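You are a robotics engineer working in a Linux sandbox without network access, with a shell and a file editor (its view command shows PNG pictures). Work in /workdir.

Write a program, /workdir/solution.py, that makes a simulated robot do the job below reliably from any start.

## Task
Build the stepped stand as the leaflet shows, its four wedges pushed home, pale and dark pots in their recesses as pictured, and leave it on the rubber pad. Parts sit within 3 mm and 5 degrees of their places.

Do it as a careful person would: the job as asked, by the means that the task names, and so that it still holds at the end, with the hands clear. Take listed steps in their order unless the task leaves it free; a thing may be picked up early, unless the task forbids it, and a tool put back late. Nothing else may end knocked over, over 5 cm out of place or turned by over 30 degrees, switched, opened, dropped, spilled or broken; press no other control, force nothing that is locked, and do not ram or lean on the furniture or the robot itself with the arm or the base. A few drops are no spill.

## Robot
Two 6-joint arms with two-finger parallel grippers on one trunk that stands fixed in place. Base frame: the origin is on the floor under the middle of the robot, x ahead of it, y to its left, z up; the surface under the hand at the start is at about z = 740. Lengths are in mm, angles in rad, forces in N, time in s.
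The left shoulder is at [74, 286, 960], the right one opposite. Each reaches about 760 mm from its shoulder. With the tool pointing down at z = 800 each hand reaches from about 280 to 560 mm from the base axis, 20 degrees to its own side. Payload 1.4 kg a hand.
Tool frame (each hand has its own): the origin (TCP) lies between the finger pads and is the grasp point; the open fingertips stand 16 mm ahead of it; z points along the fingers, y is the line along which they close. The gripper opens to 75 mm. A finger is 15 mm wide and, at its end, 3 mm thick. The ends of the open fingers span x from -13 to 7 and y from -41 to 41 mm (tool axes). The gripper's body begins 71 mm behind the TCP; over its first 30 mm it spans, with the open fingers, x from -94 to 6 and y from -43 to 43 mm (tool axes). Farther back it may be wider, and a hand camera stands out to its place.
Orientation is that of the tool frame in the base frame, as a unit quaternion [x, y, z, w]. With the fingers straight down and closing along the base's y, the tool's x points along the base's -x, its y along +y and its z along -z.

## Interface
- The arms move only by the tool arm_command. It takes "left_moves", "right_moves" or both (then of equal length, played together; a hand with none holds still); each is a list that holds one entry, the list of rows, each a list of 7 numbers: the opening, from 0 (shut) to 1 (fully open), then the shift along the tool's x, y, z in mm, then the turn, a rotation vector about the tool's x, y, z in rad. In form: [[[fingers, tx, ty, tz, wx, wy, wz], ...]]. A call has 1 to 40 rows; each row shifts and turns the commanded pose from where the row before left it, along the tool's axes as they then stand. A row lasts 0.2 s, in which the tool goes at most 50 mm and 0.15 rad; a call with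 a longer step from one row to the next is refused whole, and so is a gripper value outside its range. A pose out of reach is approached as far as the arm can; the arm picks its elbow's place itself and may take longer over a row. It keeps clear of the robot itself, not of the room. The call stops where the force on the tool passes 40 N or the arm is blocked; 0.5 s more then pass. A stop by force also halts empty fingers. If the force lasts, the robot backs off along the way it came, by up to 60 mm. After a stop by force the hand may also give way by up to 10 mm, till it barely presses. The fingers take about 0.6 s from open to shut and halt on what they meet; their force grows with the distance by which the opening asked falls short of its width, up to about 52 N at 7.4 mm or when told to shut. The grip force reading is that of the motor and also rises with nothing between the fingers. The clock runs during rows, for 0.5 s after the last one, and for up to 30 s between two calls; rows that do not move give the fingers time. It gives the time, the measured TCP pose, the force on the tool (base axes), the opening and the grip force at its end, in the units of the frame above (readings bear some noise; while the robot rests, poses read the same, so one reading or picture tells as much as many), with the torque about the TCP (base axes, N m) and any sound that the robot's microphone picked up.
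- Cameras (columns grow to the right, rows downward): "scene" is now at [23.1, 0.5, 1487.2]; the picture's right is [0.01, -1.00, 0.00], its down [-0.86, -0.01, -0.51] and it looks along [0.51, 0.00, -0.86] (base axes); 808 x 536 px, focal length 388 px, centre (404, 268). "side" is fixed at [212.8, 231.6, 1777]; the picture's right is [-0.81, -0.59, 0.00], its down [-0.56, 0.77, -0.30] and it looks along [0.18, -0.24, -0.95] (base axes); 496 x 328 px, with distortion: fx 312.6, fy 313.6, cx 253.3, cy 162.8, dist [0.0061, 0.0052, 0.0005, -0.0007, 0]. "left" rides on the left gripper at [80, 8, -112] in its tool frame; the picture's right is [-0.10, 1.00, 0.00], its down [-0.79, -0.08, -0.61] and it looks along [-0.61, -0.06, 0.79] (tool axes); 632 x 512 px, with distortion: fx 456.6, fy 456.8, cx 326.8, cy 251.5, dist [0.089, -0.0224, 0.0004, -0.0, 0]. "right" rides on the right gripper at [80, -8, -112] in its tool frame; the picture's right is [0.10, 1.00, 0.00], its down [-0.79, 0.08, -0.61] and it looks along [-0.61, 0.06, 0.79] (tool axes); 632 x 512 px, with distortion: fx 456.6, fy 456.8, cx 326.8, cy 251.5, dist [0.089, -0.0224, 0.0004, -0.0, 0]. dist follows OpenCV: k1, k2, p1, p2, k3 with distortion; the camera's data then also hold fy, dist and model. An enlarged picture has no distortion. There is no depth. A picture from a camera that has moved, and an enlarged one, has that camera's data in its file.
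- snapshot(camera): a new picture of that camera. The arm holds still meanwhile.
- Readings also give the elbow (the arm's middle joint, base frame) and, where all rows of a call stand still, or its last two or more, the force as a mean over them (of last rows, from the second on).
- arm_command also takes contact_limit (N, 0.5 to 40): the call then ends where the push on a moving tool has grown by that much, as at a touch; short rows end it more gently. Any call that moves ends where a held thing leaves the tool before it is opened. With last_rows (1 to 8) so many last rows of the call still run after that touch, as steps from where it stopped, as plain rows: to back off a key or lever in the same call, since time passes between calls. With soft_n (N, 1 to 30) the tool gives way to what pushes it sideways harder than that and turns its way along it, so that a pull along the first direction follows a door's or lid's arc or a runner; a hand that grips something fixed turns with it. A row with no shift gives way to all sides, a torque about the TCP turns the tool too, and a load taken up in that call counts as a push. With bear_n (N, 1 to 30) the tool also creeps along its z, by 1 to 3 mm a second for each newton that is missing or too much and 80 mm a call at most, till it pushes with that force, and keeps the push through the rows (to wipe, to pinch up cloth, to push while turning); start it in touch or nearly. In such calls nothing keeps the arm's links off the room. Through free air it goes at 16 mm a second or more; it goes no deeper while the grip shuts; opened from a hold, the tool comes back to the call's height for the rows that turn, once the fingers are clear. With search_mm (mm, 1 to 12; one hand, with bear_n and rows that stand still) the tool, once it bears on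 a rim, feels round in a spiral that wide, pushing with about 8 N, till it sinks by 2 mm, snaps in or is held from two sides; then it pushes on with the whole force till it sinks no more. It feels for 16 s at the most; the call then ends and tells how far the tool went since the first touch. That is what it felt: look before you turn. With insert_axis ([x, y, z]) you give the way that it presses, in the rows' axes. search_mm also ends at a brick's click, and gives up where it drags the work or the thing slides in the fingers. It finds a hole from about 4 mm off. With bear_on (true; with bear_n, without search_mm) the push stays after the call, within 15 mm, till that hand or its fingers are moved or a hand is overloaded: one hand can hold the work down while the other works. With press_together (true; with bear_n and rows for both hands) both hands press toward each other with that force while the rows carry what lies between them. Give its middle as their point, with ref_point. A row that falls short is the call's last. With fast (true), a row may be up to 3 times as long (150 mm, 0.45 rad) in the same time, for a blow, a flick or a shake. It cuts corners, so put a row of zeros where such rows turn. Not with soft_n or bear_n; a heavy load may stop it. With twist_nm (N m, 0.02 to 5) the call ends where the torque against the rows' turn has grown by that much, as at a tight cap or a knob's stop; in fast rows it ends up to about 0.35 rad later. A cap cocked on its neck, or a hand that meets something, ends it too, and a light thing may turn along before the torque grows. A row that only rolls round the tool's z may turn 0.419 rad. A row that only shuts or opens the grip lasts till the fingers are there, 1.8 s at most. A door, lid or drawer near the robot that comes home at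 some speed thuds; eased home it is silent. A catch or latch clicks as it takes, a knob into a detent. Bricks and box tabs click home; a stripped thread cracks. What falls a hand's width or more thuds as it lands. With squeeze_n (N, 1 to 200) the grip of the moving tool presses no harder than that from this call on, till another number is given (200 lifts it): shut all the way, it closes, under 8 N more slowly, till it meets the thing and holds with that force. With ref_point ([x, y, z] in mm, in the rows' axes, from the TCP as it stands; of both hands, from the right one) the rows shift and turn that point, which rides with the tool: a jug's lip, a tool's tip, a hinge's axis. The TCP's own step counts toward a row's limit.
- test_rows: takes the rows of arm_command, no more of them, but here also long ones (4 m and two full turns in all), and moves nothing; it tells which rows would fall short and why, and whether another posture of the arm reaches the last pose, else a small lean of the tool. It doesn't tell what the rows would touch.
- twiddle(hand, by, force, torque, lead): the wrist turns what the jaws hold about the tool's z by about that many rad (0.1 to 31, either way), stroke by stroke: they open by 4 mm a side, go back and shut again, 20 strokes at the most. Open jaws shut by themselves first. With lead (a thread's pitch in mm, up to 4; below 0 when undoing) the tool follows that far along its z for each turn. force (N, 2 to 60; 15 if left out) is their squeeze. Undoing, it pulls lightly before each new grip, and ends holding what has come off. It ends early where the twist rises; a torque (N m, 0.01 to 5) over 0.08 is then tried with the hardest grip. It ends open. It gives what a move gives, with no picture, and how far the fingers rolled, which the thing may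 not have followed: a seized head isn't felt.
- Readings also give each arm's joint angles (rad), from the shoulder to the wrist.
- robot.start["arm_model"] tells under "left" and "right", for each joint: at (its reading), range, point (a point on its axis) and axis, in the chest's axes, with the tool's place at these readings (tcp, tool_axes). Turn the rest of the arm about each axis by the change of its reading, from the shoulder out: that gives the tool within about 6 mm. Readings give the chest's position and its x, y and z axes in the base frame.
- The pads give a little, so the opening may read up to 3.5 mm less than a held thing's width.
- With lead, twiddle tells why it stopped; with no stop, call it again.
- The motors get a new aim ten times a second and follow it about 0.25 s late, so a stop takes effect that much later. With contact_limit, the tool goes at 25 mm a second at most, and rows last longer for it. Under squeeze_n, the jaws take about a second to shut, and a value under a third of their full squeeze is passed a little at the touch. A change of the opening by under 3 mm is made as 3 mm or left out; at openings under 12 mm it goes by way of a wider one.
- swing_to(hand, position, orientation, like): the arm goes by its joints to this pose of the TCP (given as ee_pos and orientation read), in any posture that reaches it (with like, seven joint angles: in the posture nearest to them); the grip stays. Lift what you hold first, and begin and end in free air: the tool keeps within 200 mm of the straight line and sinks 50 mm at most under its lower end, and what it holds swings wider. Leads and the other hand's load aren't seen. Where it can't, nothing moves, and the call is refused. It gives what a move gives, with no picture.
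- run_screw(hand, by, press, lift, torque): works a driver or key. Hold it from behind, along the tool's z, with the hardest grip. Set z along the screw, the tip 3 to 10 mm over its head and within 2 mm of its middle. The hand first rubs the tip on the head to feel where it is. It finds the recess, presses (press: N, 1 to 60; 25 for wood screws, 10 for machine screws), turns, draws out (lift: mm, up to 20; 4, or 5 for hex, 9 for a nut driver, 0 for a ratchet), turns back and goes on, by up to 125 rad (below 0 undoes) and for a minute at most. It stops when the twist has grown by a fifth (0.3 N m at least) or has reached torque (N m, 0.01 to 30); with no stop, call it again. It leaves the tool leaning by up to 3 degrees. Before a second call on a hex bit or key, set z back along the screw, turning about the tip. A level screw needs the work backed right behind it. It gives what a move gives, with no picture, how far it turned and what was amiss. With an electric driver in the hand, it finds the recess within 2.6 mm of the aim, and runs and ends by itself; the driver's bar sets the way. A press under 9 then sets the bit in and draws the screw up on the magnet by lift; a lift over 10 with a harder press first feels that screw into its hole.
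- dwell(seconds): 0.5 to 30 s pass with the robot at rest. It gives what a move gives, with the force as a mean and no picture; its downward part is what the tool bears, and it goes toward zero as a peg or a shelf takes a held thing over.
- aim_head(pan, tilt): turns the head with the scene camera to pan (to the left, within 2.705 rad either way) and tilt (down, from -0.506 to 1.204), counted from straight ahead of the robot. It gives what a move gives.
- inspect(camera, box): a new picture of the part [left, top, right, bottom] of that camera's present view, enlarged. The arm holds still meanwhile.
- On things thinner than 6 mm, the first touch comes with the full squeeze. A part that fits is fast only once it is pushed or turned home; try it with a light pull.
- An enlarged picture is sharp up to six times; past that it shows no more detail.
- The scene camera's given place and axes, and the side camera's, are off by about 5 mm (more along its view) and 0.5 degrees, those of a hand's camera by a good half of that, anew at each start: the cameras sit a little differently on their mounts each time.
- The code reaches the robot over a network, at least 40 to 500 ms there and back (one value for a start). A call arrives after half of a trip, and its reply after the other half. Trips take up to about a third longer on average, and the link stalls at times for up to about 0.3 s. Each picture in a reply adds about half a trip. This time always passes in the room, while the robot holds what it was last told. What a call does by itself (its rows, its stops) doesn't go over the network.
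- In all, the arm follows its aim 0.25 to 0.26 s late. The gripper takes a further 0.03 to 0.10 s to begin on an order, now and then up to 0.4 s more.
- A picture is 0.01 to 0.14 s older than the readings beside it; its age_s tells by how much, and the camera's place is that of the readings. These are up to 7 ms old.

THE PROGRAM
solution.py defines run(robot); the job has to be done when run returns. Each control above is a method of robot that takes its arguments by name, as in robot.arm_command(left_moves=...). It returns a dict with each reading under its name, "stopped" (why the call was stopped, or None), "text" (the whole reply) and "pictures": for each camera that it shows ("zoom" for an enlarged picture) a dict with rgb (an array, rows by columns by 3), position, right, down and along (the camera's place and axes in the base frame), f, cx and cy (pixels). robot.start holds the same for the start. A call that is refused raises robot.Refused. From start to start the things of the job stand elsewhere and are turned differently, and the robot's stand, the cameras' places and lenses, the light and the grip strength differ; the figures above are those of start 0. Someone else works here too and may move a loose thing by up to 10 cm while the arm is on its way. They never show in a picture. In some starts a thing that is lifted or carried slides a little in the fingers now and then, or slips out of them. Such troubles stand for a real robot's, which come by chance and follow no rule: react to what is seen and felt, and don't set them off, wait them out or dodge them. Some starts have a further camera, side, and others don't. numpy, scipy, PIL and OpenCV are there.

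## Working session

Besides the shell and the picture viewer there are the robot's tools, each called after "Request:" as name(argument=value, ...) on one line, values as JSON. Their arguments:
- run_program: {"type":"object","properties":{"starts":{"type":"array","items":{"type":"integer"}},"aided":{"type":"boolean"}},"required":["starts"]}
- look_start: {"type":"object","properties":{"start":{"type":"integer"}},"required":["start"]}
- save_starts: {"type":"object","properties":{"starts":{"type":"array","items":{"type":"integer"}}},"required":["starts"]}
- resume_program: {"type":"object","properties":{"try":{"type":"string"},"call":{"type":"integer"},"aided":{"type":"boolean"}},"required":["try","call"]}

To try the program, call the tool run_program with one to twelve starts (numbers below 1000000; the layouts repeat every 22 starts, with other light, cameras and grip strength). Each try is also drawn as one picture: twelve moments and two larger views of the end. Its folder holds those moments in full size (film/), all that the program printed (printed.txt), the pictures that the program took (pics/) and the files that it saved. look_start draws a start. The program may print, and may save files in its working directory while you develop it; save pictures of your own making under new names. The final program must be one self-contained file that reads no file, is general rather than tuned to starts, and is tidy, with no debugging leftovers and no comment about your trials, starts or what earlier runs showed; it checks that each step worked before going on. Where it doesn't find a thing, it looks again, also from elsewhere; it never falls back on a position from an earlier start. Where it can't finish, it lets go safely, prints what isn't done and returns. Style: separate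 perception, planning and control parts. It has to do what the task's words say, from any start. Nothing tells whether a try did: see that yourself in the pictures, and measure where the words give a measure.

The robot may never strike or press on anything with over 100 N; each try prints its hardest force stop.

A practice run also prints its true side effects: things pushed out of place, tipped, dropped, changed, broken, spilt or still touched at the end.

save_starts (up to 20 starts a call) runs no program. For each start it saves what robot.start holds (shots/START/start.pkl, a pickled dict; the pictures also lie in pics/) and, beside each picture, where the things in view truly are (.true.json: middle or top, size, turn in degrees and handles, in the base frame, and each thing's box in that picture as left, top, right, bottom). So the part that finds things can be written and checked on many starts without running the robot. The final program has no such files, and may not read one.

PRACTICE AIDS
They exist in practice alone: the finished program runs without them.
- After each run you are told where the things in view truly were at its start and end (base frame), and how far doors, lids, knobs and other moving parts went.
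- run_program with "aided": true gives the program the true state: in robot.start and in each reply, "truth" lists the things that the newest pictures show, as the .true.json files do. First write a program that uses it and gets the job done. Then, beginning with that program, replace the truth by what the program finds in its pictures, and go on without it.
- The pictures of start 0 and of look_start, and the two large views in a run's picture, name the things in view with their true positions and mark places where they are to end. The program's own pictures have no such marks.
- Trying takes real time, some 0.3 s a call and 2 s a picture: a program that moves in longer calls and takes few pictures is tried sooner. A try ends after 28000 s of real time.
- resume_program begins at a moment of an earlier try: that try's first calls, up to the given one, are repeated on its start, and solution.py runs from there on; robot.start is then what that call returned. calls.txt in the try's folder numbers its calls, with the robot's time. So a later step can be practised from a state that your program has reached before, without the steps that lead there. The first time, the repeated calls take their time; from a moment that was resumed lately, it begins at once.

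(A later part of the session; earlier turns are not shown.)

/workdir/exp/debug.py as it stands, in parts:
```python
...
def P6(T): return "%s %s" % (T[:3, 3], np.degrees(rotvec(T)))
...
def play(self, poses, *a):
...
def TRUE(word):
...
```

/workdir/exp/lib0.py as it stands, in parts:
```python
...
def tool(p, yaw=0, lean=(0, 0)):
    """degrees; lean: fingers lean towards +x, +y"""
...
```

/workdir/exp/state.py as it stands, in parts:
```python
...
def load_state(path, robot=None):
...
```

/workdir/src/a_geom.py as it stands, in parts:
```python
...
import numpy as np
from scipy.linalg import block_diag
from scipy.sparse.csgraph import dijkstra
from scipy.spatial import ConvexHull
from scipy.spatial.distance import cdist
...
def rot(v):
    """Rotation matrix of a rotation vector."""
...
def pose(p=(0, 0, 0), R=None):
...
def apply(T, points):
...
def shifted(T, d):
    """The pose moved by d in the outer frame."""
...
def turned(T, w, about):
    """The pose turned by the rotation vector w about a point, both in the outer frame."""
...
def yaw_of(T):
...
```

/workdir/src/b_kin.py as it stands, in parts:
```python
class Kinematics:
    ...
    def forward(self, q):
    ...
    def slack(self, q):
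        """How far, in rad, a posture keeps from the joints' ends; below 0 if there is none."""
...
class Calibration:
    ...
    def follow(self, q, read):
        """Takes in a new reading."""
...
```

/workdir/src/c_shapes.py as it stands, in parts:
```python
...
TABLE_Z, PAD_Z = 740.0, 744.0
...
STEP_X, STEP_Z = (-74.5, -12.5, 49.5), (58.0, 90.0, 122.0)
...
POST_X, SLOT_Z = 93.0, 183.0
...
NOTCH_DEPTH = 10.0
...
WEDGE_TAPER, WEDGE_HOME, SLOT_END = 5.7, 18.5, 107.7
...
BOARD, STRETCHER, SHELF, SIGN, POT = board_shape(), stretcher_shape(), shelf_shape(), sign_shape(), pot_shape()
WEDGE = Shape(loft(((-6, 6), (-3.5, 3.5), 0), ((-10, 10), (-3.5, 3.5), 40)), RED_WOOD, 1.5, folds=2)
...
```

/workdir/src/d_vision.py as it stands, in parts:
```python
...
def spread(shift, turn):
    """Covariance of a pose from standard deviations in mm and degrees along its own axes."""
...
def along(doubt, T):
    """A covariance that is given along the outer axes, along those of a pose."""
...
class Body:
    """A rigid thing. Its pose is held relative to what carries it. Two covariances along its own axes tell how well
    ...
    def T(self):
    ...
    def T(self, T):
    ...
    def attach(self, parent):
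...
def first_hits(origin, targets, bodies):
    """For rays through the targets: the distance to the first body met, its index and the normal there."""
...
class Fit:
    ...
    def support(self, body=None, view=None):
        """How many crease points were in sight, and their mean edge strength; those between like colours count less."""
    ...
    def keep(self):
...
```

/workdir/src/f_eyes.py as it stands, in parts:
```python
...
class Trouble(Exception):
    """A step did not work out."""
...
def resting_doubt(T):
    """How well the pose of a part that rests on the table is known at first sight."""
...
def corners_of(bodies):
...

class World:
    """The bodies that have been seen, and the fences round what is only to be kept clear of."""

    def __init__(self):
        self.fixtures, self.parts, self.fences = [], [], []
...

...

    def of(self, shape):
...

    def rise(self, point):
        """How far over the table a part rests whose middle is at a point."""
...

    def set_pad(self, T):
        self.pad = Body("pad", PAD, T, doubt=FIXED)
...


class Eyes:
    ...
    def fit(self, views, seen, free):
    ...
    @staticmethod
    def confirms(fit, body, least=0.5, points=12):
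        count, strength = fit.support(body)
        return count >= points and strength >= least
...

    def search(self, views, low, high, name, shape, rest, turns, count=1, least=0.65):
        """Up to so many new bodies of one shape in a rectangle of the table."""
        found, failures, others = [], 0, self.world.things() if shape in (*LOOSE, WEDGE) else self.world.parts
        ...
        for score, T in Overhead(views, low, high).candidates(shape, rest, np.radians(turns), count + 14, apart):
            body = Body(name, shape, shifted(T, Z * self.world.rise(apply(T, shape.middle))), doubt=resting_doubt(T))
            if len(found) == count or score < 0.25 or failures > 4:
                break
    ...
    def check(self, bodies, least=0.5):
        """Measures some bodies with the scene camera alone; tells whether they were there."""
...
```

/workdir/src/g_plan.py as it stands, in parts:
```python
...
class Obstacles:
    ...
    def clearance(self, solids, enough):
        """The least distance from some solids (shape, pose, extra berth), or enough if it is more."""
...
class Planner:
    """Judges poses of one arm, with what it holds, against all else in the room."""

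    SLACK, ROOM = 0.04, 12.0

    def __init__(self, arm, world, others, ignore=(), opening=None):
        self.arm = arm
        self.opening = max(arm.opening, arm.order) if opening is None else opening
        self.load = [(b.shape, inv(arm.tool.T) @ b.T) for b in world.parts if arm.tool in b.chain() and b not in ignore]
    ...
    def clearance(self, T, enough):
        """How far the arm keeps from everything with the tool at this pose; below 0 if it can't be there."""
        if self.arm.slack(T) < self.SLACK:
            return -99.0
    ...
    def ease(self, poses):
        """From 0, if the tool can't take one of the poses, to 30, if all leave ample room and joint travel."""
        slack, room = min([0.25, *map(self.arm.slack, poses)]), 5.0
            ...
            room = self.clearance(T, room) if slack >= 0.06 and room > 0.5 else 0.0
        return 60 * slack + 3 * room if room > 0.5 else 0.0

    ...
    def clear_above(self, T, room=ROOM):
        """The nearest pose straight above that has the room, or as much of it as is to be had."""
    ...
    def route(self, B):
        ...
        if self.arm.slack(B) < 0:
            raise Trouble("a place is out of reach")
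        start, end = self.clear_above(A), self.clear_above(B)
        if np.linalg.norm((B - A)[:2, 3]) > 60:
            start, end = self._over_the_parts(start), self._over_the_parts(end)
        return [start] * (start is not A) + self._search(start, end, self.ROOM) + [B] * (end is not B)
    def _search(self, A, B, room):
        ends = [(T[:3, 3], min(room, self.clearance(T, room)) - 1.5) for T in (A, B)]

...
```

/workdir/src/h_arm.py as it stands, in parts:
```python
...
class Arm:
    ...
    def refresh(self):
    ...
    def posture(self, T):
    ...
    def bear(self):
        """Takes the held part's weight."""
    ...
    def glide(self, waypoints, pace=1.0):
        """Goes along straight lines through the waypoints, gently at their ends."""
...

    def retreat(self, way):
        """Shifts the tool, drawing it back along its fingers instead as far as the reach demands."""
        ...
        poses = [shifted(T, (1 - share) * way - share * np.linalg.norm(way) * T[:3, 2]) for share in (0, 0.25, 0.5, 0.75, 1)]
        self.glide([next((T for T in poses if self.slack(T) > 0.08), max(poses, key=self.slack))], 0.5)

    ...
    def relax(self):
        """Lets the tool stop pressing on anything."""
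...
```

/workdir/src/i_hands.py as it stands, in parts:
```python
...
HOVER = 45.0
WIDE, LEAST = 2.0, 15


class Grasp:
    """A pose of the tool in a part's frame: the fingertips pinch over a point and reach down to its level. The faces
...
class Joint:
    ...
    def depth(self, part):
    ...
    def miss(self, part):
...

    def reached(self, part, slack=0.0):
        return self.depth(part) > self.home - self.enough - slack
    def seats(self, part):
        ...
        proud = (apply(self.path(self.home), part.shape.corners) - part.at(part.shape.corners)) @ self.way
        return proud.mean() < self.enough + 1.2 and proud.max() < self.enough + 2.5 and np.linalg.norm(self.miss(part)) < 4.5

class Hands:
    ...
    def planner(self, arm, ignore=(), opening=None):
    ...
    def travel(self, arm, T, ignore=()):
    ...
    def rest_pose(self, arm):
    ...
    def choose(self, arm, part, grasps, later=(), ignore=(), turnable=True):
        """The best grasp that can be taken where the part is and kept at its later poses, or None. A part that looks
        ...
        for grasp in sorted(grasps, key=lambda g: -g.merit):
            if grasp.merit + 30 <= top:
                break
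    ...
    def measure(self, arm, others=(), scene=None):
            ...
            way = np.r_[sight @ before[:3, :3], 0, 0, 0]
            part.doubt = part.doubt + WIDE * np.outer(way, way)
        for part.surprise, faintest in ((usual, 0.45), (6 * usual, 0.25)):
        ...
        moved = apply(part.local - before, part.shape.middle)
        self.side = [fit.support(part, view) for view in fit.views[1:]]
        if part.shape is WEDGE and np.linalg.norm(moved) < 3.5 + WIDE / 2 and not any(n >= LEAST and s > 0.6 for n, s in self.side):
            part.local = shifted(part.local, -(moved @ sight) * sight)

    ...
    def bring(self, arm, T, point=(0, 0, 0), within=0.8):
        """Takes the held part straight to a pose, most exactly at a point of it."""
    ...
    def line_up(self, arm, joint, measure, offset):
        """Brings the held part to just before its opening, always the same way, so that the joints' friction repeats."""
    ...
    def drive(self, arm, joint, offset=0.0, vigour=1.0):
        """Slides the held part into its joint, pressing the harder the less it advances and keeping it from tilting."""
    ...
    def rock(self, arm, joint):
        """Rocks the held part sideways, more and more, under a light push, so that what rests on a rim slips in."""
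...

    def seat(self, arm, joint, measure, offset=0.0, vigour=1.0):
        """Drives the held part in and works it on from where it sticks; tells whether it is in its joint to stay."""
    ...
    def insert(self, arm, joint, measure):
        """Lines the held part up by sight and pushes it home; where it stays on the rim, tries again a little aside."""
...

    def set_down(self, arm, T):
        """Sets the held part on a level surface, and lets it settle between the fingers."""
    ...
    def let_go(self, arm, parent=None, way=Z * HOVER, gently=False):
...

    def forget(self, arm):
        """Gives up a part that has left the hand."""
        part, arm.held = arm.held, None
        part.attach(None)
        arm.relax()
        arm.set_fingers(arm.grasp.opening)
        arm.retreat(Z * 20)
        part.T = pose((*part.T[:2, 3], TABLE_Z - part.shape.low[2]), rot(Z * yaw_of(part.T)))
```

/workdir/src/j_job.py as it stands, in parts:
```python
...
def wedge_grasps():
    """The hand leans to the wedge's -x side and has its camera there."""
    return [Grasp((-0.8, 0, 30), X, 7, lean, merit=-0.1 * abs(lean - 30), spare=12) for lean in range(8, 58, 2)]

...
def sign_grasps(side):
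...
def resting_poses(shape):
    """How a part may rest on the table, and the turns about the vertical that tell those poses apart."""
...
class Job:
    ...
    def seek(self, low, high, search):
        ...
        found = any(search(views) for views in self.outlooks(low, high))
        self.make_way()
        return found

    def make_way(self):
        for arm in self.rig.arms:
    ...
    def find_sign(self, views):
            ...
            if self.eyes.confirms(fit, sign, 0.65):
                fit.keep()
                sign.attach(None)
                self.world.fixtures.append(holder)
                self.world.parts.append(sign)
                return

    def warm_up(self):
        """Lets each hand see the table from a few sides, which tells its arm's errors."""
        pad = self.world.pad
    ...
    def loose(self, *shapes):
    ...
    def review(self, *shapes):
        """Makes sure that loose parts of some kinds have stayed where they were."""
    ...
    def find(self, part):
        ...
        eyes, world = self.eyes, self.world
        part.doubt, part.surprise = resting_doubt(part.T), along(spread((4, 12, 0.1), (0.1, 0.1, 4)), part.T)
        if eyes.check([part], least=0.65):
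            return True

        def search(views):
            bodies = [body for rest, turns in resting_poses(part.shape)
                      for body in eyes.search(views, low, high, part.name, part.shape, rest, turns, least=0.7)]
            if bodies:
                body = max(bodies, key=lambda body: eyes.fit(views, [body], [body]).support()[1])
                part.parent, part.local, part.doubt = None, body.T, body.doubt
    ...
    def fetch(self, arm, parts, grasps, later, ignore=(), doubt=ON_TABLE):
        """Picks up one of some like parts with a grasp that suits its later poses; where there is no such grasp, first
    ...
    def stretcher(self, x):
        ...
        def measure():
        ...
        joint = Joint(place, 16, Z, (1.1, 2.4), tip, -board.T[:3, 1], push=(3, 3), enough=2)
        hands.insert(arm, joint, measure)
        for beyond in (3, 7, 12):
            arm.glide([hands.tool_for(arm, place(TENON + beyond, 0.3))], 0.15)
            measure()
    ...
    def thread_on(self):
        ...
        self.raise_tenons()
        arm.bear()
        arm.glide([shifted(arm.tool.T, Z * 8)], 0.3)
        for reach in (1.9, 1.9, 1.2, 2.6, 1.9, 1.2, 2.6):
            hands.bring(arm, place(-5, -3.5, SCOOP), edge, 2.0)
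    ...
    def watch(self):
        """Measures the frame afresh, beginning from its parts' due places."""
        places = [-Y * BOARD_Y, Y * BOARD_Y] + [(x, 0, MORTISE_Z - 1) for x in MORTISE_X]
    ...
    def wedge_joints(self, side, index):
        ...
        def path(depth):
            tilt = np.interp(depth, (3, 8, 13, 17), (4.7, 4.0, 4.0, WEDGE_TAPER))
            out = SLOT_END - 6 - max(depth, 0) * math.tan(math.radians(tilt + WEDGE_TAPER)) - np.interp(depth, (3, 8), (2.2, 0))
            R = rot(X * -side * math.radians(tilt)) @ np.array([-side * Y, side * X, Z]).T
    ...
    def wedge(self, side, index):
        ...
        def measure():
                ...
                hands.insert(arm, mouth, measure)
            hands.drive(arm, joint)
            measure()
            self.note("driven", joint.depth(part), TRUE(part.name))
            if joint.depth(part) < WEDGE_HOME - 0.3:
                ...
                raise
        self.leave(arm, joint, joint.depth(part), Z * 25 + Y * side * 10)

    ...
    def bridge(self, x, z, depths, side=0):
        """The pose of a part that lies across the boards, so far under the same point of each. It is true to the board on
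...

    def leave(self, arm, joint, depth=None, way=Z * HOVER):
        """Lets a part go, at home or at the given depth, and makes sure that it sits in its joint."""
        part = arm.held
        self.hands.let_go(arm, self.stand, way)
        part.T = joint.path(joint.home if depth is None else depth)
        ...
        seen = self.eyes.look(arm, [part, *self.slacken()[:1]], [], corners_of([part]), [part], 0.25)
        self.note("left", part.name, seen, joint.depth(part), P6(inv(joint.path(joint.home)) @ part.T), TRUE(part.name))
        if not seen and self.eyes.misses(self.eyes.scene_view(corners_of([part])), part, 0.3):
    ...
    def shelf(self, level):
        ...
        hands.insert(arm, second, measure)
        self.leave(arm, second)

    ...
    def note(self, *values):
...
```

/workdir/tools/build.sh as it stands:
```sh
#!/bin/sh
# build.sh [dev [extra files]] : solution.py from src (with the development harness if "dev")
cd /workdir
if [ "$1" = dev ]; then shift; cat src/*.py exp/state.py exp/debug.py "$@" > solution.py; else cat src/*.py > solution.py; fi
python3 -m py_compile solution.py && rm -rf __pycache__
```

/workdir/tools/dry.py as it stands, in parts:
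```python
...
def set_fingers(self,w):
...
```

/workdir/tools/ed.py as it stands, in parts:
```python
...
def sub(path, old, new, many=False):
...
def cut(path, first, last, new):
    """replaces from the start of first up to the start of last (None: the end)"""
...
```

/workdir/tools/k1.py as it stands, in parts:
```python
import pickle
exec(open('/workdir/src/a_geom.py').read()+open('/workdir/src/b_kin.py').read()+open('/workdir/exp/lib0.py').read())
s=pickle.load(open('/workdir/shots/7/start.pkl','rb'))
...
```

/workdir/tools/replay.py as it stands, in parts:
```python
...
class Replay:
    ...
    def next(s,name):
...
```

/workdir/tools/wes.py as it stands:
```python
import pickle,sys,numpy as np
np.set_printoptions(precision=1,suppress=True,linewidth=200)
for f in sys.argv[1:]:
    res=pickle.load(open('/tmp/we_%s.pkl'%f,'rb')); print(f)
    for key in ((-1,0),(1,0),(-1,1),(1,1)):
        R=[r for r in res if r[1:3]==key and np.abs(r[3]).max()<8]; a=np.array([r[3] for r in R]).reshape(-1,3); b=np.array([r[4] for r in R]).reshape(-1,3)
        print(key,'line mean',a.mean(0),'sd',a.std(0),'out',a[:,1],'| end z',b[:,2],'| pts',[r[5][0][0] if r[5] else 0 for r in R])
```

```bash
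cd /workdir && python3 - <<'E'
exec(open('/workdir/tools/ed.py').read())
sub('/workdir/src/a_geom.py','from scipy.linalg import block_diag\n','from scipy.linalg import block_diag\nfrom scipy.optimize import linprog\n')
cut(F,'    def rise(self, point):','    def set_pad','''    def flat_parts(self):
        return [b for b in self.parts if corners_of([b])[:, 2].max() < TABLE_Z + 15]

''')
sub(F,'''class World:
''','''def bedded(shape, T, beds):
    """A pose on the table, raised and tilted as far as the flat bodies under it demand."""
    points, middle = apply(T, shape.outline), apply(T, shape.middle)
    eye = middle + 1e5 * Z
    short = eye[2] - first_hits(eye, points, beds)[0] - points[:, 2]
    if short.max() < 1:
        return T
    levers = np.c_[(points - middle)[:, :2], np.ones(len(points))]
    a, b, rise = linprog(Z, -levers, -np.maximum(short, TABLE_Z - points[:, 2]), bounds=[(-0.15, 0.15)] * 2 + [(0, None)]).x
    return shifted(turned(T, np.array([b, -a, 0]), middle), Z * rise)


class World:
''')
sub(F,'''count=1, least=0.65):
        """Up to so many new bodies of one shape in a rectangle of the table."""''','''count=1, least=0.65, beds=()):
        """Up to so many new bodies of one shape in a rectangle of the table; they may rest on the beds."""''')
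sub(F,'''            body = Body(name, shape, shifted(T, Z * self.world.rise(apply(T, shape.middle))), doubt=resting_doubt(T))
''','''            body = Body(name, shape, bedded(shape, T, beds), doubt=resting_doubt(T))
''')
sub(J,'''        part.doubt, part.surprise = resting_doubt(part.T), along(spread((4, 12, 0.1), (0.1, 0.1, 4)), part.T)
        if eyes.check([part], least=0.65):
            return True

        def search(views):
            bodies = [body for rest, turns in resting_poses(part.shape)
                      for body in eyes.search(views, low, high, part.name, part.shape, rest, turns, least=0.7)]
''','''        part.doubt, part.surprise = resting_doubt(part.T), along(spread((4, 12, 0.1), (0.1, 0.1, 4)), part.T)
        if eyes.check([part], least=0.65):
            return True

        def search(views):
            beds = [world.pad] + world.flat_parts()
            bodies = [body for rest, turns in resting_poses(part.shape)
                      for body in eyes.search(views, low, high, part.name, part.shape, rest, turns, least=0.7, beds=beds)]
''')
cut(I,'    def forget(self, arm):',None,'''    def forget(self, arm):
        """Gives up a part that has left the hand; it has most likely dropped back into its place, or straight down."""
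        part, arm.held = arm.held, None
        part.attach(None)
        arm.relax()
        arm.set_fingers(arm.grasp.opening)
        arm.retreat(Z * 20)
        if np.linalg.norm((part.T - arm.source)[:2, 3]) < 8:
            part.T = arm.source
        else:
            level = pose((*part.T[:2, 3], TABLE_Z - part.shape.low[2]), rot(Z * yaw_of(part.T)))
            part.T = bedded(part.shape, level, [self.world.pad])
''')
# planner
sub(G,'''    SLACK, ROOM = 0.04, 12.0
''','''    ROOM = 12.0
''')
sub(G,'''        self.arm = arm
        self.opening =''','''        self.arm, self.slack = arm, 0.04
        self.opening =''')
sub(G,'if self.arm.slack(T) < self.SLACK:','if self.arm.slack(T) < self.slack:')
sub(G,'''        """From 0, if the tool can't take one of the poses, to 30, if all leave ample room and joint travel."""''',
'''        """From 0, if the tool can't take one of the poses, to EASY, if all leave ample room and joint travel."""''')
sub(G,'return 60 * slack + 3 * room if room > 0.5 else 0.0','return 60 * slack + 150 * min(slack - 0.06, 0.06) + 3 * room if room > 0.5 else 0.0')
sub(G,'    ROOM = 12.0\n','    ROOM, EASY = 12.0, 39.0\n')
sub(I,'if grasp.merit + 30 <= top:','if grasp.merit + Planner.EASY <= top:')
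sub(G,'''            raise Trouble("a place is out of reach")
        start, end = self.clear_above(A), self.clear_above(B)
''','''            raise Trouble("a place is out of reach")
        self.slack = max(-0.5, min(self.slack, self.arm.slack(A) - 0.01, self.arm.slack(B) - 0.01))
        start, end = self.clear_above(A), self.clear_above(B)
''')
sub(G,'ends = [(T[:3, 3], min(room, self.clearance(T, room)) - 1.5) for T in (A, B)]','ends = [(T[:3, 3], max(-4, self.clearance(T, room)) - 1.5) for T in (A, B)]')
sub(I,'''        arm.bear()
        arm.glide([shifted(arm.tool.T, Z * height)], 0.4)
        self.measure(arm)''','''        arm.bear()
        arm.retreat(Z * height, 0.03, 0.4)
        self.measure(arm)''')
sub(H,'''    def retreat(self, way):''','''    def retreat(self, way, slack=0.08, pace=0.5):''')
sub(H,'''if self.slack(T) > 0.08), max(poses, key=self.slack))], 0.5)''','''if self.slack(T) > slack), max(poses, key=self.slack))], pace)''')
# the stand's load
sub(J,'''        """Measures the frame afresh, beginning from its parts' due places."""''','''        """Measures the frame afresh, and then what lies across it, beginning from the parts' due places."""''')
sub(J,'''            fit.keep()
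        self.note("watch", P6(self.stand.T), *["%s %.2f" % (P6(part.local), fit.support(part)[1]) for part in self.boards])
''','''            fit.keep()
        self.note("watch", P6(self.stand.T), *["%s %.2f" % (P6(part.local), fit.support(part)[1]) for part in self.boards])
        across = [part for part in self.used if part.shape in (SHELF, SIGN)]
        for part, x, z in zip(across, (*STEP_X, POST_X), (*STEP_Z, SLOT_Z - NOTCH_DEPTH)):
            part.T, part.doubt = self.bridge(x, z, (0, 0)), spread((0.6, 0.6, 0.1), (0.05, 0.2, 0.3))
        if across:
            self.eyes.fit([view], across, across).keep()
''')
sub(J,'''    def leave(self, arm, joint, depth=None, way=Z * HOVER):
        """Lets a part go, at home or at the given depth, and makes sure that it sits in its joint."""
        part = arm.held
        self.hands.let_go(arm, self.stand, way)''','''    def leave(self, arm, joint, bearer, depth=None, way=Z * HOVER):
        """Lets a part go, at home or at the given depth, and makes sure that it sits in its joint."""
        part = arm.held
        self.hands.let_go(arm, bearer, way)''')
sub(J,'self.leave(arm, joint, joint.depth(part), Z * 25','self.leave(arm, joint, self.stand, joint.depth(part), Z * 25')
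sub(J,'self.leave(arm, second)','self.leave(arm, second, self.stand)',True)
sub(J,'''        hands.insert(arm, joint, measure)
        self.leave(arm, joint)
''','''        hands.insert(arm, joint, measure)
        self.leave(arm, joint, shelf)
''')
sub(J,'''        self.make_way()
        self.review(POT)
        self.fetch(arm, [b for b in self.loose(POT)''','''        self.make_way()
        self.watch()
        self.review(POT)
        self.fetch(arm, [b for b in self.loose(POT)''')
E
grep -n "left = self.left.held" -B2 -A4 src/j_job.py; cat tools/dry.py | head -50
```

```text
755-
756-        later = [forks.path(-12), first.path(-5), second.path(NOTCH_DEPTH)]
757:        left = self.left.held or not self.right.held and hands.choose(self.left, part, sign_grasps(1), later)
758-        arm = self.left if left else self.right
759-        self.fetch(arm, [part], sign_grasps(arm.sign), later, doubt=spread((1, 3, 0.1), (0.1, 2, 0.5)))
760-        hands.carry(arm, lambda: forks.path(-12), measure)
761-        for joint in (forks, first, second):
"""Plans the whole job on a layout without physics or pictures."""
from fake import *
import traceback
import builtins; builtins.TRUE=lambda w:""
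LOGS=[]
def play(self,poses,*a):
    if any(self.posture(T) is None for T in poses): raise Trouble('a place is out of reach')
    sl=min(self.slack(T) for T in poses)
    if sl<0.02: LOGS.append('slack %.2f %s'%(sl,self.side))
    put(self,poses[-1]); self.opening=self.opening if self.held else self.order; self.refresh()
Arm.play=play
def set_fingers(self,w):
    self.order=w; self.opening=w if w else self._w; self.refresh()
Arm.set_fingers=set_fingers
_take=Hands.take
def take(self,arm,part,g,*a): arm._w=g.width; LOGS.append('%s%s%.0f/%.0f'%(arm.side[0],part.name[:2],np.degrees(np.arccos(-g.T[2,2])),g.merit)); _take(self,arm,part,g,*a)
Hands.take=take
_rake=Hands.slide
def rake(self,arm,part,g,T,pinch): LOGS.append('R%s%.0f/%.0f'%('IM' if pinch else 'AKE',np.linalg.norm(T[:3,3]-part.T[:3,3]),np.degrees(np.arccos(-g.T[2,2])))); _rake(self,arm,part,g,T,pinch)
Hands.slide=rake
Hands.insert=lambda self,arm,j,m:(self.bring(arm,j.path(-5)),self.bring(arm,j.path(j.home)))
Hands.seat=lambda self,arm,j,m:self.bring(arm,j.path(j.home))
Eyes.look=Eyes.check=lambda *a,**k:True
Job.inspect=Job.review=Job.find_wedges=Job.survey=Job.start_up=Job.measure_tenons=lambda *a:None
def _watch(self):
    for part,place in zip(self.frame,[-Y*BOARD_Y,Y*BOARD_Y]+[(x,0,MORTISE_Z-1) for x in MORTISE_X]): part.parent,part.local=self.stand,pose(place)
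Job.watch=_watch
Job.note=lambda self,*a:a[0]=='TROUBLE' and LOGS.append('TROUBLE %s'%a[1])
def thread_on(self):
    self.hold(self.right,self.boards[0]); self.hold(self.left,self.boards[1],[self.stand.T@pose(Y*BOARD_Y)])
    self.hands.bring(self.left,self.stand.T@pose(Y*BOARD_Y))
Job.thread_on=thread_on
def _gu(self,r,u): raise r
Job.give_up=_gu
def dry(st,seed=None):
    job=fake(st); w=job.world; rng=np.random.default_rng(seed or 0); LOGS.clear()
    for a in job.rig.arms: a.order=a.opening
    job.boards=sorted(w.of(BOARD),key=lambda b:-b.T[1,3]); job.stand=Body('stand',None,w.pad.T@pose((-10,-14,0)))
    pots=[]
    for b in w.of(LEAFLET): b.T=pose((max(b.T[0,3],max(s.T[0,3] for s in w.of(STRETCHER) )+45),*b.T[1:3,3]))
    for b in w.of(POT):
        w.parts.remove(b)
        if seed is None and all(np.linalg.norm(b.T[:3,3]-o.T[:3,3])>65 for o in pots): pots.append(b)
    while len(pots)<6:
        T=w.pad.T@pose((rng.uniform(-134,325),rng.uniform(-414,-156),-4),rot(Z*rng.uniform(-.8,.8)))
        if np.linalg.norm(T[:2,3]-(74,-286))<655 and all(np.linalg.norm(T[:3,3]-o.T[:3,3])>75 for o in pots) and Obstacles([b for b in w.things()+w.fences if b.shape is not TABLE]).clearance([(POT,T,0)],9)>(3 if T[1,3]-w.pad.T[1,3]<-390 else 8): pots.append(Body('pot',POT,T))
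    w.parts+=pots; job.pale=[pots[i] for i in rng.permutation(6)[:3]]; job.sort_pots=lambda:None
    t=time.time()
    try:
        with contextlib.redirect_stdout(None): job.run()
```

```bash
cd /workdir && python3 - <<'E'
exec(open('/workdir/tools/ed.py').read())
sub(J,'''        later = [forks.path(-12), first.path(-5), second.path(NOTCH_DEPTH)]
        left = self.left.held or not self.right.held and hands.choose(self.left, part, sign_grasps(1), later)
        arm = self.left if left else self.right
''','''        def fitness(arm):
            grasp = hands.choose(arm, part, sign_grasps(arm.sign), later)
            return grasp.merit + 2 * arm.sign if grasp else -np.inf

        later = [forks.path(-12), first.path(-5), second.path(NOTCH_DEPTH)]
        arm = next((arm for arm in self.rig.arms if arm.held), None) or max(self.rig.arms, key=fitness)
''')
E
sed -n 50,70p tools/dry.py; ls -la /tmp/we_*; pgrep -f we.py
```

```text
        with contextlib.redirect_stdout(None): job.run()
        res='ok'
    except Exception as e: res='FAIL step %d %s %r'%(job.done,traceback.extract_tb(e.__traceback__)[-1].name,e)
    print(st,seed,np.round(w.pad.T[:2,3]),'%.0fs'%(time.time()-t),res,' '.join(LOGS) if '-v' in sys.argv or res!='ok' else ' '.join(l for l in LOGS if l[0] in 'RsT' or l[1:3] in ('po','sh','si')),flush=True)
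    return job
if __name__=='__main__':
    for a in sys.argv[1:]:
        if a!='-v': dry(*map(int,a.split(':')))
-rw-r--r-- 1 agent agent 3734 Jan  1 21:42 /tmp/we_0_9999.pkl
-rw-r--r-- 1 agent agent 3734 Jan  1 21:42 /tmp/we_2_15.pkl
7137
7138
```

```bash
cd /workdir && cat tools/ws.py | head -30; python3 tools/ws.py 049 2>&1 | cut -c1-200 | head -50
```

```text
import re,glob,sys
for d in sorted(glob.glob('/workdir/runs/%s_start*'%sys.argv[1])):
    s=open(d+'/log.txt').read()
    for m in re.finditer(r'STATE wedge (\S+) (\d)(.*?)(?=STATE|$)',s,re.S):
        if len(sys.argv)>2 and m.group(1)+m.group(2) not in sys.argv[2].split(','): continue
        tries=[];cur={}
        for l in m.group(3).split('\n'):
            k=re.search(r'NOTE drive (\S+) (\S+)',l)
            if k: cur[round(float(k.group(1)))]=float(k.group(2))
            k=re.search(r'NOTE driven (again )?(\S+)',l)
            if k:
                tries.append(('+' if k.group(1) else ' '.join('%.0f'%v for v in cur.values()))+'>%.1f'%float(k.group(2))); cur={}
        print(d.split('start')[-1],m.group(1)+m.group(2),' | '.join(tries)[:110],end=' ## ' if m.group(1)=='-1' else '\n')
38 -10 -1 1 5 8 9>5.3 | 7 8 18 19 20>15.0 | 16 16 18 19 21 22>17.9 ## 38 10 -1 0 1 2 2>-2.9 | +>9.6 | 10 14 20 21 22>18.2 | 18 19 20 21 22 23>19.6
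38 -11 2 4 5 7 7>3.4 | +>6.0 | 8 9 10 12 19>12.6 | 14 16 17 20 23 25>18.8 ## 38 11 -0 2 7 12 13>9.2 | 11 13 18 22 23>18.2
39 -10 3 5 8 9 9>6.9 | 12 19 20 20 21>18.8 ## 39 10 0 3 4 5 6>3.5 | +>5.8 | 6 8 11 19 20>14.9 | 16 17 17 18 21 22>17.4
39 -11 -1 0 6 10 12>8.1 | 10 11 16 21 21>17.1 | 19 19 20 21 22 23>19.3 ## 39 11 -0 4 7 13 14>10.1 | 11 13 20 22 23>17.6 | 18 19 21 22 24 25>19.3
44 -10 2 2 7 9 10>7.8 | 9 10 17 19 20>16.9 | 17 18 19 20 21 22>18.6 ## 44 10 -1 -0 1 1 2>-3.2 | +>11.9 | 13 20 21 22 23>19.2
44 -11 1 4 11 14 16>12.3 | 15 16 21 23 24>19.4 ## 44 11 1 2 7 12 13>9.9 | 11 14 18 19 20>16.3 | 17 17 19 20 21 23>17.7
45 -10 -0 1 8 10 10>7.9 | 10 11 19 20 20>17.2 | 18 19 19 20 21 21>18.0 ## 45 10 -1 -0 1 2 2>-2.1 | +>5.4 | 6 7 8 18 21>15.1 | 16 17 18 19 22 23>17.4
45 -11 2 3 9 13 13>11.5 | 12 16 21 22 22>20.1 ## 45 11 -0 1 1 3 3>-0.9 | +>-0.4 | +>6.6 | 9 11 18 20 21>15.3 | 16 17 18 19 21 24>15.8 | +>17.9
48 -10 -0 4 9 10 10>7.4 | 9 18 18 19 20>15.5 | 18 19 20 21 22 23>19.1 ## 48 10 0 2 4 7 8>4.7 | 5 6 8 10 22>20.0
48 -11 3 5 10 11 17>14.6 | 16 17 18 23 24>22.9 ## 48 11 -1 -0 3 8 9>7.1 | 7 9 10 21 22>19.1
49 -10 2 5 8 10 10>7.4 | 9 19 20 21 22>19.6 ## 49 10 2 3 7 9 10>6.8 | 9 11 20 21 21>18.8
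49 -11 1 3 9 13 14>11.6 | 14 16 20 21 22>19.6 ## 49 11 -1 -0 6 10 13>9.3 | 10 12 16 19 23>19.4
50 -10 2 4 8 10 10>9.1 | 13 18 19 21 22>18.4 ## 50 10 1 3 5 6 7>4.0 | 5 7 9 15 16>11.9 | 12 14 17 18 23 25>19.6
50 -11 0 1 1 2 2>-1.7 | +>11.7 | 13 14 15 17 21>19.3 ## 50 11 -1 -0 3 5 5>2.5 | +>8.3 | 10 11 12 18 19>15.6 | 16 17 18 18 20 22>17.2
54 -10 0 1 2 3 5>1.0 | +>3.6 | +>11.0 | 13 14 15 17 18>12.9 | 15 16 17 19 22 23>17.0 ## 54 10 3 6 7 9 11>6.8 | 7 17 21 22 23>19.2
54 -11 -1 0 7 11 13>8.2 | 11 15 19 21 23>17.6 | 18 19 20 21 23 25>19.5 ## 54 11 -2 -0 2 2 3>-1.1 | +>-0.3 | +>8.4 | 9 11 13 21 23>17.4 | 18 19 20 22 24 25>18.1
55 -10 0 1 7 9 9>6.1 | 8 9 18 18 20>15.4 | 16 17 19 20 22 23>19.4 ## 55 10 -0 2 7 9 9>7.2 | 8 9 19 20 21>18.0 | 19 19 20 20 22 23>19.2
55 -11 2 3 5 5 5>2.7 | +>9.1 | 11 12 13 15 21>17.4 | 17 18 19 20 22 23>18.8 ## 55 11 -1 0 6 13 15>12.0 | 13 14 18 20 23>18.2
59 -10 2 3 6 8 9>5.6 | 12 19 20 21 21>17.9 | 18 19 19 20 21 22>17.1 ## 59 10 -2 -1 -0 0 0>-2.2 | +>-1.5 | +>-6.7 | +>-8.2 | -2 -1 -0 1 1>-1.5 | +>-5.7 | +>-6.4 | +>27.5 | 22 29 34 35 34>3
59 -11 -1 0 1 2 2>-0.7 | +>-1.2 ## 59 11 -2 -1 0 1 2>-1.1 | +>-4.0 | +>31.0 | 24 31 34 35 35>31.0
69 -10 3 6 7 9 10>7.2 | 15 18 18 19 20>16.7 | 19 19 20 20 21 21>18.2 ## 69 10 -0 2 3 7 7>5.4 | 5 7 10 16 23>18.6
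69 -11 2 3 3 5 6>3.9 | +>6.6 | 8 9 9 11 16>12.6 | 14 15 15 17 21 22>19.2 ## 69 11 -2 -1 -0 1 1>-1.2 | +>8.1 | 8 10 10 11 12>7.9 | 8 10 10 14 18 20>15.0 | +>17.2
80 -10 1 1 3 7 7>5.3 | 6 7 7 18 19>17.1 | 18 19 19 20 21 21>16.8 ## 80 10 -1 0 1 2 2>-0.6 | +>-4.1 | +>33.3 | 29 32 34 35 36>31.1
80 -11 -5 -4 -4 -2 -2>-5.4 | +>-5.4 | +>-5.4 | +>-5.3 | -0 0 1 2 5>-0.8 | +>-0.9 | +>-0.9 | +>-1.1 | 0 1 2 3 3>-0.6 | ## 80 11 -0 1 2 3 3>-0.8 | +>-2.1 | +>11.2 | 12 14 15 17 21>15.4 | 16 17 18 19 21 
```

```bash
cd /workdir/tools; for i in $(seq 56); do pgrep -f we.py >/dev/null || break; sleep 10; done; sed -i "s/'| pts',\[r\[5\]\[0\]\[0\] if r\[5\] else 0 for r in R\]/'| pts',np.array([r[5][0][0] if r[5] else 0 for r in R])/" wes.py; tail -n 2 /tmp/we0.txt; pgrep -f we.py || python3 wes.py 0_9999 2_15 2>&1 | cut -c1-330
```

```text
7137
7138
```

```bash
cd /workdir && python3 - <<'E'
exec(open('/workdir/tools/ed.py').read())
cut(I,'    def seat(self, arm','    def set_down(self','''    def seat(self, arm, joint, measure, offset, vigour):
        """Drives the held part in and works it on from where it sticks, unless it gives way in the fingers; tells whether
        it is in its joint to stay."""
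        part = arm.held
        self.drive(arm, joint, offset, vigour)
        measure()
        first = joint.depth(part)
        self.note("driven", first, TRUE(part.name))
        for vigour, least in ((1.45, -9), (1.9, min(-3, first - 1)), (2.4, first + 1)) if joint.tight else ((1.25, -9), (1.5, -9)):
            if joint.reached(part) or joint.depth(part) < (least if joint.rock else joint.entered):
                break
            if joint.rock and not (joint.tight and joint.holds(part)):
                self.rock(arm, joint)
            self.drive(arm, joint, 0, vigour)
            measure()
            self.note("driven again", joint.depth(part), joint.miss(part), TRUE(part.name))
        return joint.holds(part) and (not joint.rock or joint.reached(part, 0.7))

    def insert(self, arm, joint, measure):
        """Lines the held part up by sight and pushes it home; where it stays on the rim, tries again a little aside."""
        self.bring(arm, joint.path(-5), joint.point, 2.0)
        tries = (0, 1), (0, 1.2), (1, 1.2), (-1, 1.2), (2, 1.2), (-2, 1.2), (0, 1.5), (1, 1.5), (-1, 1.5)
        for side, vigour in tries[:4 if joint.rock else None]:
            offset = 1.2 * side * joint.play[0] * joint.across + (vigour > 1) * joint.lee
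            self.line_up(arm, joint, measure, offset)
            if self.seat(arm, joint, measure, offset, vigour):
                return
            if joint.depth(arm.held) > joint.entered:
                arm.retreat(-joint.way * (joint.depth(arm.held) + 4))
            self.bring(arm, joint.path(-6), joint.point, 2.5)
        raise Trouble("the %s does not go into its place" % arm.held.name)

''')
sub(I,'''    def reached(self, part, slack=0.0):''','''    def holds(self, part):
        """Whether a part is past the rim, and not beside the joint."""
        return self.depth(part) > self.entered and np.linalg.norm(self.miss(part)) < 6

    def reached(self, part, slack=0.0):''')
sub(I,'''        return proud.mean() < self.enough + 1.2 and proud.max() < self.enough + 2.5 and''','''        return -7 < proud.mean() < self.enough + 1.2 and proud.max() < self.enough + 2.5 and''')
cut(J,'''            hands.drive(arm, joint)
            measure()
            self.note("driven", joint.depth(part), TRUE(part.name))''','        self.leave(arm, joint, self.stand, joint.depth','''            for vigour, lack in ((1.0, 0.3), (1.4, 0.8), (1.8, 1.8), (2.2, 0)):
                hands.drive(arm, joint, vigour=vigour)
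                measure()
                self.note("driven", joint.depth(part), joint.miss(part), TRUE(part.name))
                if joint.depth(part) > WEDGE_HOME - lack:
                    break
        except Trouble:
            if not mouth.holds(part):    # once the slot holds the wedge, drawing it out would lift the frame
                raise
''')
sub(J,'Grasp((-0.8, 0, 30), X, 7','Grasp((-2.2, 0, 30), X, 7')
E
grep -h "NOTE drive " runs/049_start59/log.txt | awk '$5>25' | head -3 | cut -c1-90; grep -h "NOTE drive " runs/049_start80/log.txt | awk '$6>25' | head -3 | cut -c1-90;  cat runs/049_start*/log.txt | grep "NOTE drive " | python3 -c "
import sys,re,numpy as np
R=np.array([[float(v) for v in re.findall(r'-?\d+\.?\d*',l.split('NOTE drive')[1])[:5]] for l in sys.stdin])
m=np.linalg.norm(R[:,2:5],axis=1); k=(R[:,1]>6)&(R[:,1]<25); print(np.percentile(m[k],[50,90,99,99.9,100]), np.sort(m[R[:,1]>27]).round(1))"
```

```text
[412 679s] NOTE drive 6.00 32.75 [-19.3  26.9  -0. ] [-3.6 -2.7 -0.9] [ 0.   0.2 -0.5]
[413 680s] NOTE drive 6.00 33.20 [-20.   26.8  -0. ] [-2.4 -1.7 -0.6] [ 0.8 -0.6  0.8]
[414 682s] NOTE drive 9.00 33.75 [-19.7  27.8  -0. ] [-1.6 -1.4 -0.6] [ 0.3 -0.7  3.9]
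[ 1.97230829  5.20172933  9.68922119 20.66946444 28.26393462] [ 9.9 10.  10.6 11.  12.1 12.1 12.8 13.1 13.2 13.5 14.  14.  16.2 16.4
 17.7 18.  19.3 20.4 20.7 20.9 21.  21.5 23.  24.5 25.6 26.  26.1 26.7
 28.3 30.1 33.1 33.4 34.1 35.4 36.1 36.3 38.4 38.4 39.1 39.1 46.9 47.1
 47.1 47.2 47.3]
```

```bash
cd /workdir && sed -i 's/np.linalg.norm(self.miss(part)) < 6$/np.linalg.norm(self.miss(part)) < 9/' src/i_hands.py && cd tools; for i in $(seq 56); do pgrep -f we.py >/dev/null || break; sleep 10; done; tail -n 2 /tmp/we0.txt; pgrep -f we.py || python3 wes.py 0_9999 2_15 2>&1 | cut -c1-330; top -bn1 | head -10 | tail -4
```

```text
7137
7138
  PID USER      PR  NI    VIRT    RES    SHR S  %CPU  %MEM     TIME+ COMMAND
 7138 agent     20   0  702528 318184  54200 R  79.3   7.8  20:14.84 python3.13
 7137 agent     20   0  698356 313940  54048 R  69.4   7.7  20:12.71 python3.13
    1 root      10 -10   65024  12980   9900 S   0.0   0.3   1:29.12 process_a+
```

```bash
cd /workdir && python3 - <<'E'
exec(open('/workdir/tools/ed.py').read())
sub(I,'WIDE, LEAST = 2.0, 15\n','')
sub(I,'part.doubt + WIDE * np.outer','part.doubt + 2 * np.outer')
cut(I,'        self.side = [fit.support','            part.local = shifted(part.local, -(moved','''        ranged = any(self.eyes.confirms(fit, part, 0.6, 15, view) for view in fit.views[1:])
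        if part.shape is WEDGE and not ranged and np.linalg.norm(moved) < 4.5:
''')
sub(F,'''    def confirms(fit, body, least=0.5, points=12):
        count, strength = fit.support(body)''','''    def confirms(fit, body, least=0.5, points=12, view=None):
        count, strength = fit.support(body, view)''')
sub(J,'np.interp(depth, (3, 8), (2.2, 0))','np.interp(depth, (3, 8), (2.6, 0))')
sub(J,'self.note("left", part.name, seen,','self.note("left", part.name, bool(seen),')
E
cd tools; sed -i 's/^Eyes.look=Eyes.check=.*/Eyes.look=Eyes.check=lambda *a,**k:True\nHands.measure=lambda *a,**k:None\nHands.drive=lambda self,arm,j,*a,**k:self.bring(arm,j.path(j.home))/' dry.py; (timeout 500 python3 dry.py 0 1 2 3 4 5 6 7 8 9 > /tmp/d0.txt 2>&1 &  timeout 500 python3 dry.py 10 11 12 13 14 15 16 17 18 19 > /tmp/d1.txt 2>&1; wait); cat /tmp/d0.txt /tmp/d1.txt | cut -c1-230
```

```text
0 None [415.   0.] 56s ok RAKE62/40 lsh30/-1 lsh30/-1 lsh30/-1 lsi60/-4 rpo25/-0 rpo25/-0 rpo25/-0 rpo25/-0 rpo35/-2 rpo30/-1
1 None [415. -50.] 72s ok RAKE32/40 lsh30/-1 lsh30/-1 lsh30/-1 lsi60/-6 rpo20/-1 rpo25/-0 rpo25/-0 rpo45/-3 rpo55/-10 rpo50/-4
2 None [415. -50.] 72s ok RAKE32/40 lsh30/-1 lsh30/-1 lsh30/-1 lsi60/-6 rpo25/-0 rpo25/-0 rpo25/-0 rpo45/-3 rpo50/-4 rpo45/-3
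3 None [ 315. -100.] 34s ok lsh30/-1 lsh30/-1 RIM32/5 lsh30/-1 lsi45/-2 rpo25/-0 rpo25/-0 rpo25/-0 rpo35/-2 rpo40/-13 rpo60/-5
4 None [415.   0.] 59s ok RAKE32/35 lsh30/-1 lsh30/-1 lsh30/-1 lsi60/-4 rpo25/-0 rpo25/-0 rpo30/-1 rpo10/-2 rpo45/-3 rpo55/-10
5 None [365. -50.] 39s ok lsh30/-1 lsh30/-1 lsh30/-1 lsi55/-4 rpo25/-0 rpo25/-0 rpo25/-0 rpo35/-2 rpo50/-4 rpo15/-2
6 None [365.   0.] 39s ok lsh30/-1 lsh30/-1 lsh30/-1 lsi50/-3 rpo25/-0 rpo25/-0 rpo10/-2 rpo25/-0 rpo30/-1 rpo40/-2
7 None [415.   0.] 59s ok RAKE32/35 lsh30/-1 lsh30/-1 lsh30/-1 lsi60/-4 rpo25/-0 rpo15/-2 rpo40/-2 rpo25/-0 rpo30/-1 rpo40/-2
8 None [415.   0.] 64s ok RAKE32/40 lsh30/-1 lsh30/-1 lsh30/-1 lsi60/-4 rpo30/-1 rpo25/-0 rpo25/-0 rpo35/-2 rpo40/-2 rpo40/-2
10 None [415. -50.] 77s ok RAKE42/45 lsh30/-1 lsh30/-1 lsh30/-1 lsi60/-6 rpo35/-2 rpo25/-0 rpo25/-0 rpo50/-4 rpo50/-4 rpo55/-4
11 None [415.   0.] 58s ok RAKE42/40 lsh30/-1 lsh30/-1 lsh30/-1 lsi60/-4 rpo25/-0 rpo25/-0 rpo50/-4 rpo30/-1 rpo55/-4 rpo50/-9
12 None [415. -50.] 75s ok RAKE32/40 lsh30/-1 lsh30/-1 lsh30/-1 lsi60/-6 rpo35/-2 rpo25/-0 rpo25/-0 rpo40/-2 rpo50/-15 rpo60/-5
13 None [ 365. -100.] 46s ok lsh30/-1 lsh30/-1 lsh30/-1 lsi60/-4 rpo25/-0 rpo25/-0 rpo25/-0 rpo25/-0 rpo40/-2 rpo30/-1
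14 None [ 415. -100.] 66s ok RAKE32/45 lsh30/-1 lsh30/-1 lsh35/-1 lsi60/-11 rpo25/-0 rpo25/-0 rpo30/-1 rpo35/-2 rpo55/-10 rpo20/-1
15 None [315.   0.] 30s ok lsh30/-1 lsh30/-1 RIM32/5 lsh30/-1 lsi30/-0 rpo25/-0 rpo25/-0 rpo25/-0 rpo25/-0 rpo25/-0 rpo50/-4
16 None [415.   0.] 55s ok lsh30/-1 lsh30/-1 lsh30/-1 lsi60/-4 rpo25/-0 rpo25/-0 rpo25/-0 rpo25/-0 rpo45/-9 rpo45/-3
17 None [365. -50.] 32s ok lsh30/-1 lsh30/-1 lsh30/-1 lsi55/-4 rpo25/-0 rpo25/-0 rpo40/-2 rpo25/-0 rpo55/-7 rpo45/-14
```

```bash
cd /workdir/tools && cat > /tmp/s1.py <<'E'
import sys; sys.path.insert(0,'/workdir/tools')
from dev import *
exec(open('/workdir/exp/state.py').read()) if 'load_state' not in globals() else None
import re
for s in (48,45,80,44):
    d='/workdir/runs/049_start%d'%s; c=int(re.search(r'\[(\d+) \d+s\] STATE sign',open(d+'/log.txt').read())[1])
    job=load_state(d+'/state_%d.pkl'%c); part=job.world.of(SIGN)[0]; h=job.hands
    for a in job.rig.arms:
        T=h.rest_pose(a); a.q=a.posture(T); a.read=a.kin.forward(a.q); a.calibration.follow(a.q,a.read); a.refresh()
    forks=lambda d: job.bridge(POST_X,SLOT_Z+22,(d,d)); later=[forks(-12),job.bridge(POST_X,SLOT_Z,(10,10))]
    print(s,job.world.pad.T[:2,3],part.T[:2,3])
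    for arm in job.rig.arms:
        side=arm.sign; rows=[]; now=h.planner(arm,opening=22); then=h.planner(arm,[part],22)
        for y in (0,20,40,60,75):
            for lean in range(15,80,5):
                for tip in (0,3,6,9):
                    g=Grasp((0,side*y,27),-side*Y,6,lean,side*tip,spare=16); m=-0.15*abs(lean-30)-0.05*abs(y-20)-1.5*tip
                    P=[shifted(part.T@g.T,Z*u) for u in (3,45)]; L=[T@g.closed for T in later]
                    if min(map(arm.slack,P+L))<0.06: continue
                    e=min(now.ease(P),then.ease(L))
                    if e>0: rows.append((round(m+e,1),y,lean,tip,round(min(map(arm.slack,P)),2),round(min(map(arm.slack,L)),2)))
        print('  ',arm.side,sorted(rows)[::-1][:4])
E
python3 /tmp/s1.py 2>&1 | sed 's/np.float64//g; s/(\([0-9.]*\))/\1/g' | cut -c1-200
```

```text
48 [414.56   2.19] [590.38   1.92]
   left [(22.7, 20, 60, 3, 0.13, 0.25), (22.4, 40, 60, 3, 0.14, 0.26), (21.7, 60, 60, 3, 0.14, 0.26), (21.1, 20, 60, 6, 0.18, 0.25)]
   right [(17.1, 60, 55, 6, 0.13, 0.19), (15.7, 60, 55, 9, 0.18, 0.19), (14.1, 60, 50, 9, 0.16, 0.14), (13.2, 60, 50, 6, 0.1, 0.14)]
45 [412.53 -62.06] [588.4  -61.91]
   left [(28.6, 40, 60, 0, 0.17, 0.21), (28.5, 60, 60, 0, 0.18, 0.22), (28.4, 20, 60, 0, 0.15, 0.2), (26.8, 60, 55, 0, 0.14, 0.17)]
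   right [(21.3, 20, 45, 6, 0.14, 0.15), (15.5, 40, 45, 6, 0.15, 0.17), (15.1, 20, 45, 9, 0.19, 0.15), (15.1, 0, 45, 6, 0.12, 0.13)]
80 [ 404.31 -102.02] [ 580.18 -102.57]
   left [(21.8, 60, 60, 3, 0.15, 0.28), (20.2, 40, 60, 3, 0.12, 0.27), (19.8, 60, 60, 6, 0.19, 0.28), (19.2, 40, 60, 6, 0.16, 0.27)]
   right [(28.7, 40, 40, 0, 0.12, 0.12), (28.0, 20, 40, 0, 0.11, 0.15), (26.8, 20, 40, 3, 0.17, 0.15), (26.7, 40, 45, 3, 0.19, 0.17)]
44 [416.78  -1.78] [592.62  -3.53]
   left [(27.6, 20, 60, 0, 0.14, 0.28), (27.1, 40, 60, 0, 0.14, 0.29), (26.2, 60, 60, 0, 0.14, 0.29), (25.9, 20, 60, 3, 0.18, 0.28)]
   right [(20.0, 60, 40, 3, 0.1, 0.16), (19.6, 0, 45, 6, 0.13, 0.15), (19.2, 20, 40, 6, 0.12, 0.11), (17.3, 60, 45, 3, 0.14, 0.19)]
```

```bash
cd /workdir && tools/build.sh dev && rm -rf old/src_050 && cp -r src old/src_050 && python3 -c "import ast;ast.parse(open('solution.py').read())" && df -h /workdir | tail -1 && du -sh runs
```

```text
/dev/vda        252G   14G   68G  17% /
12G	runs
```

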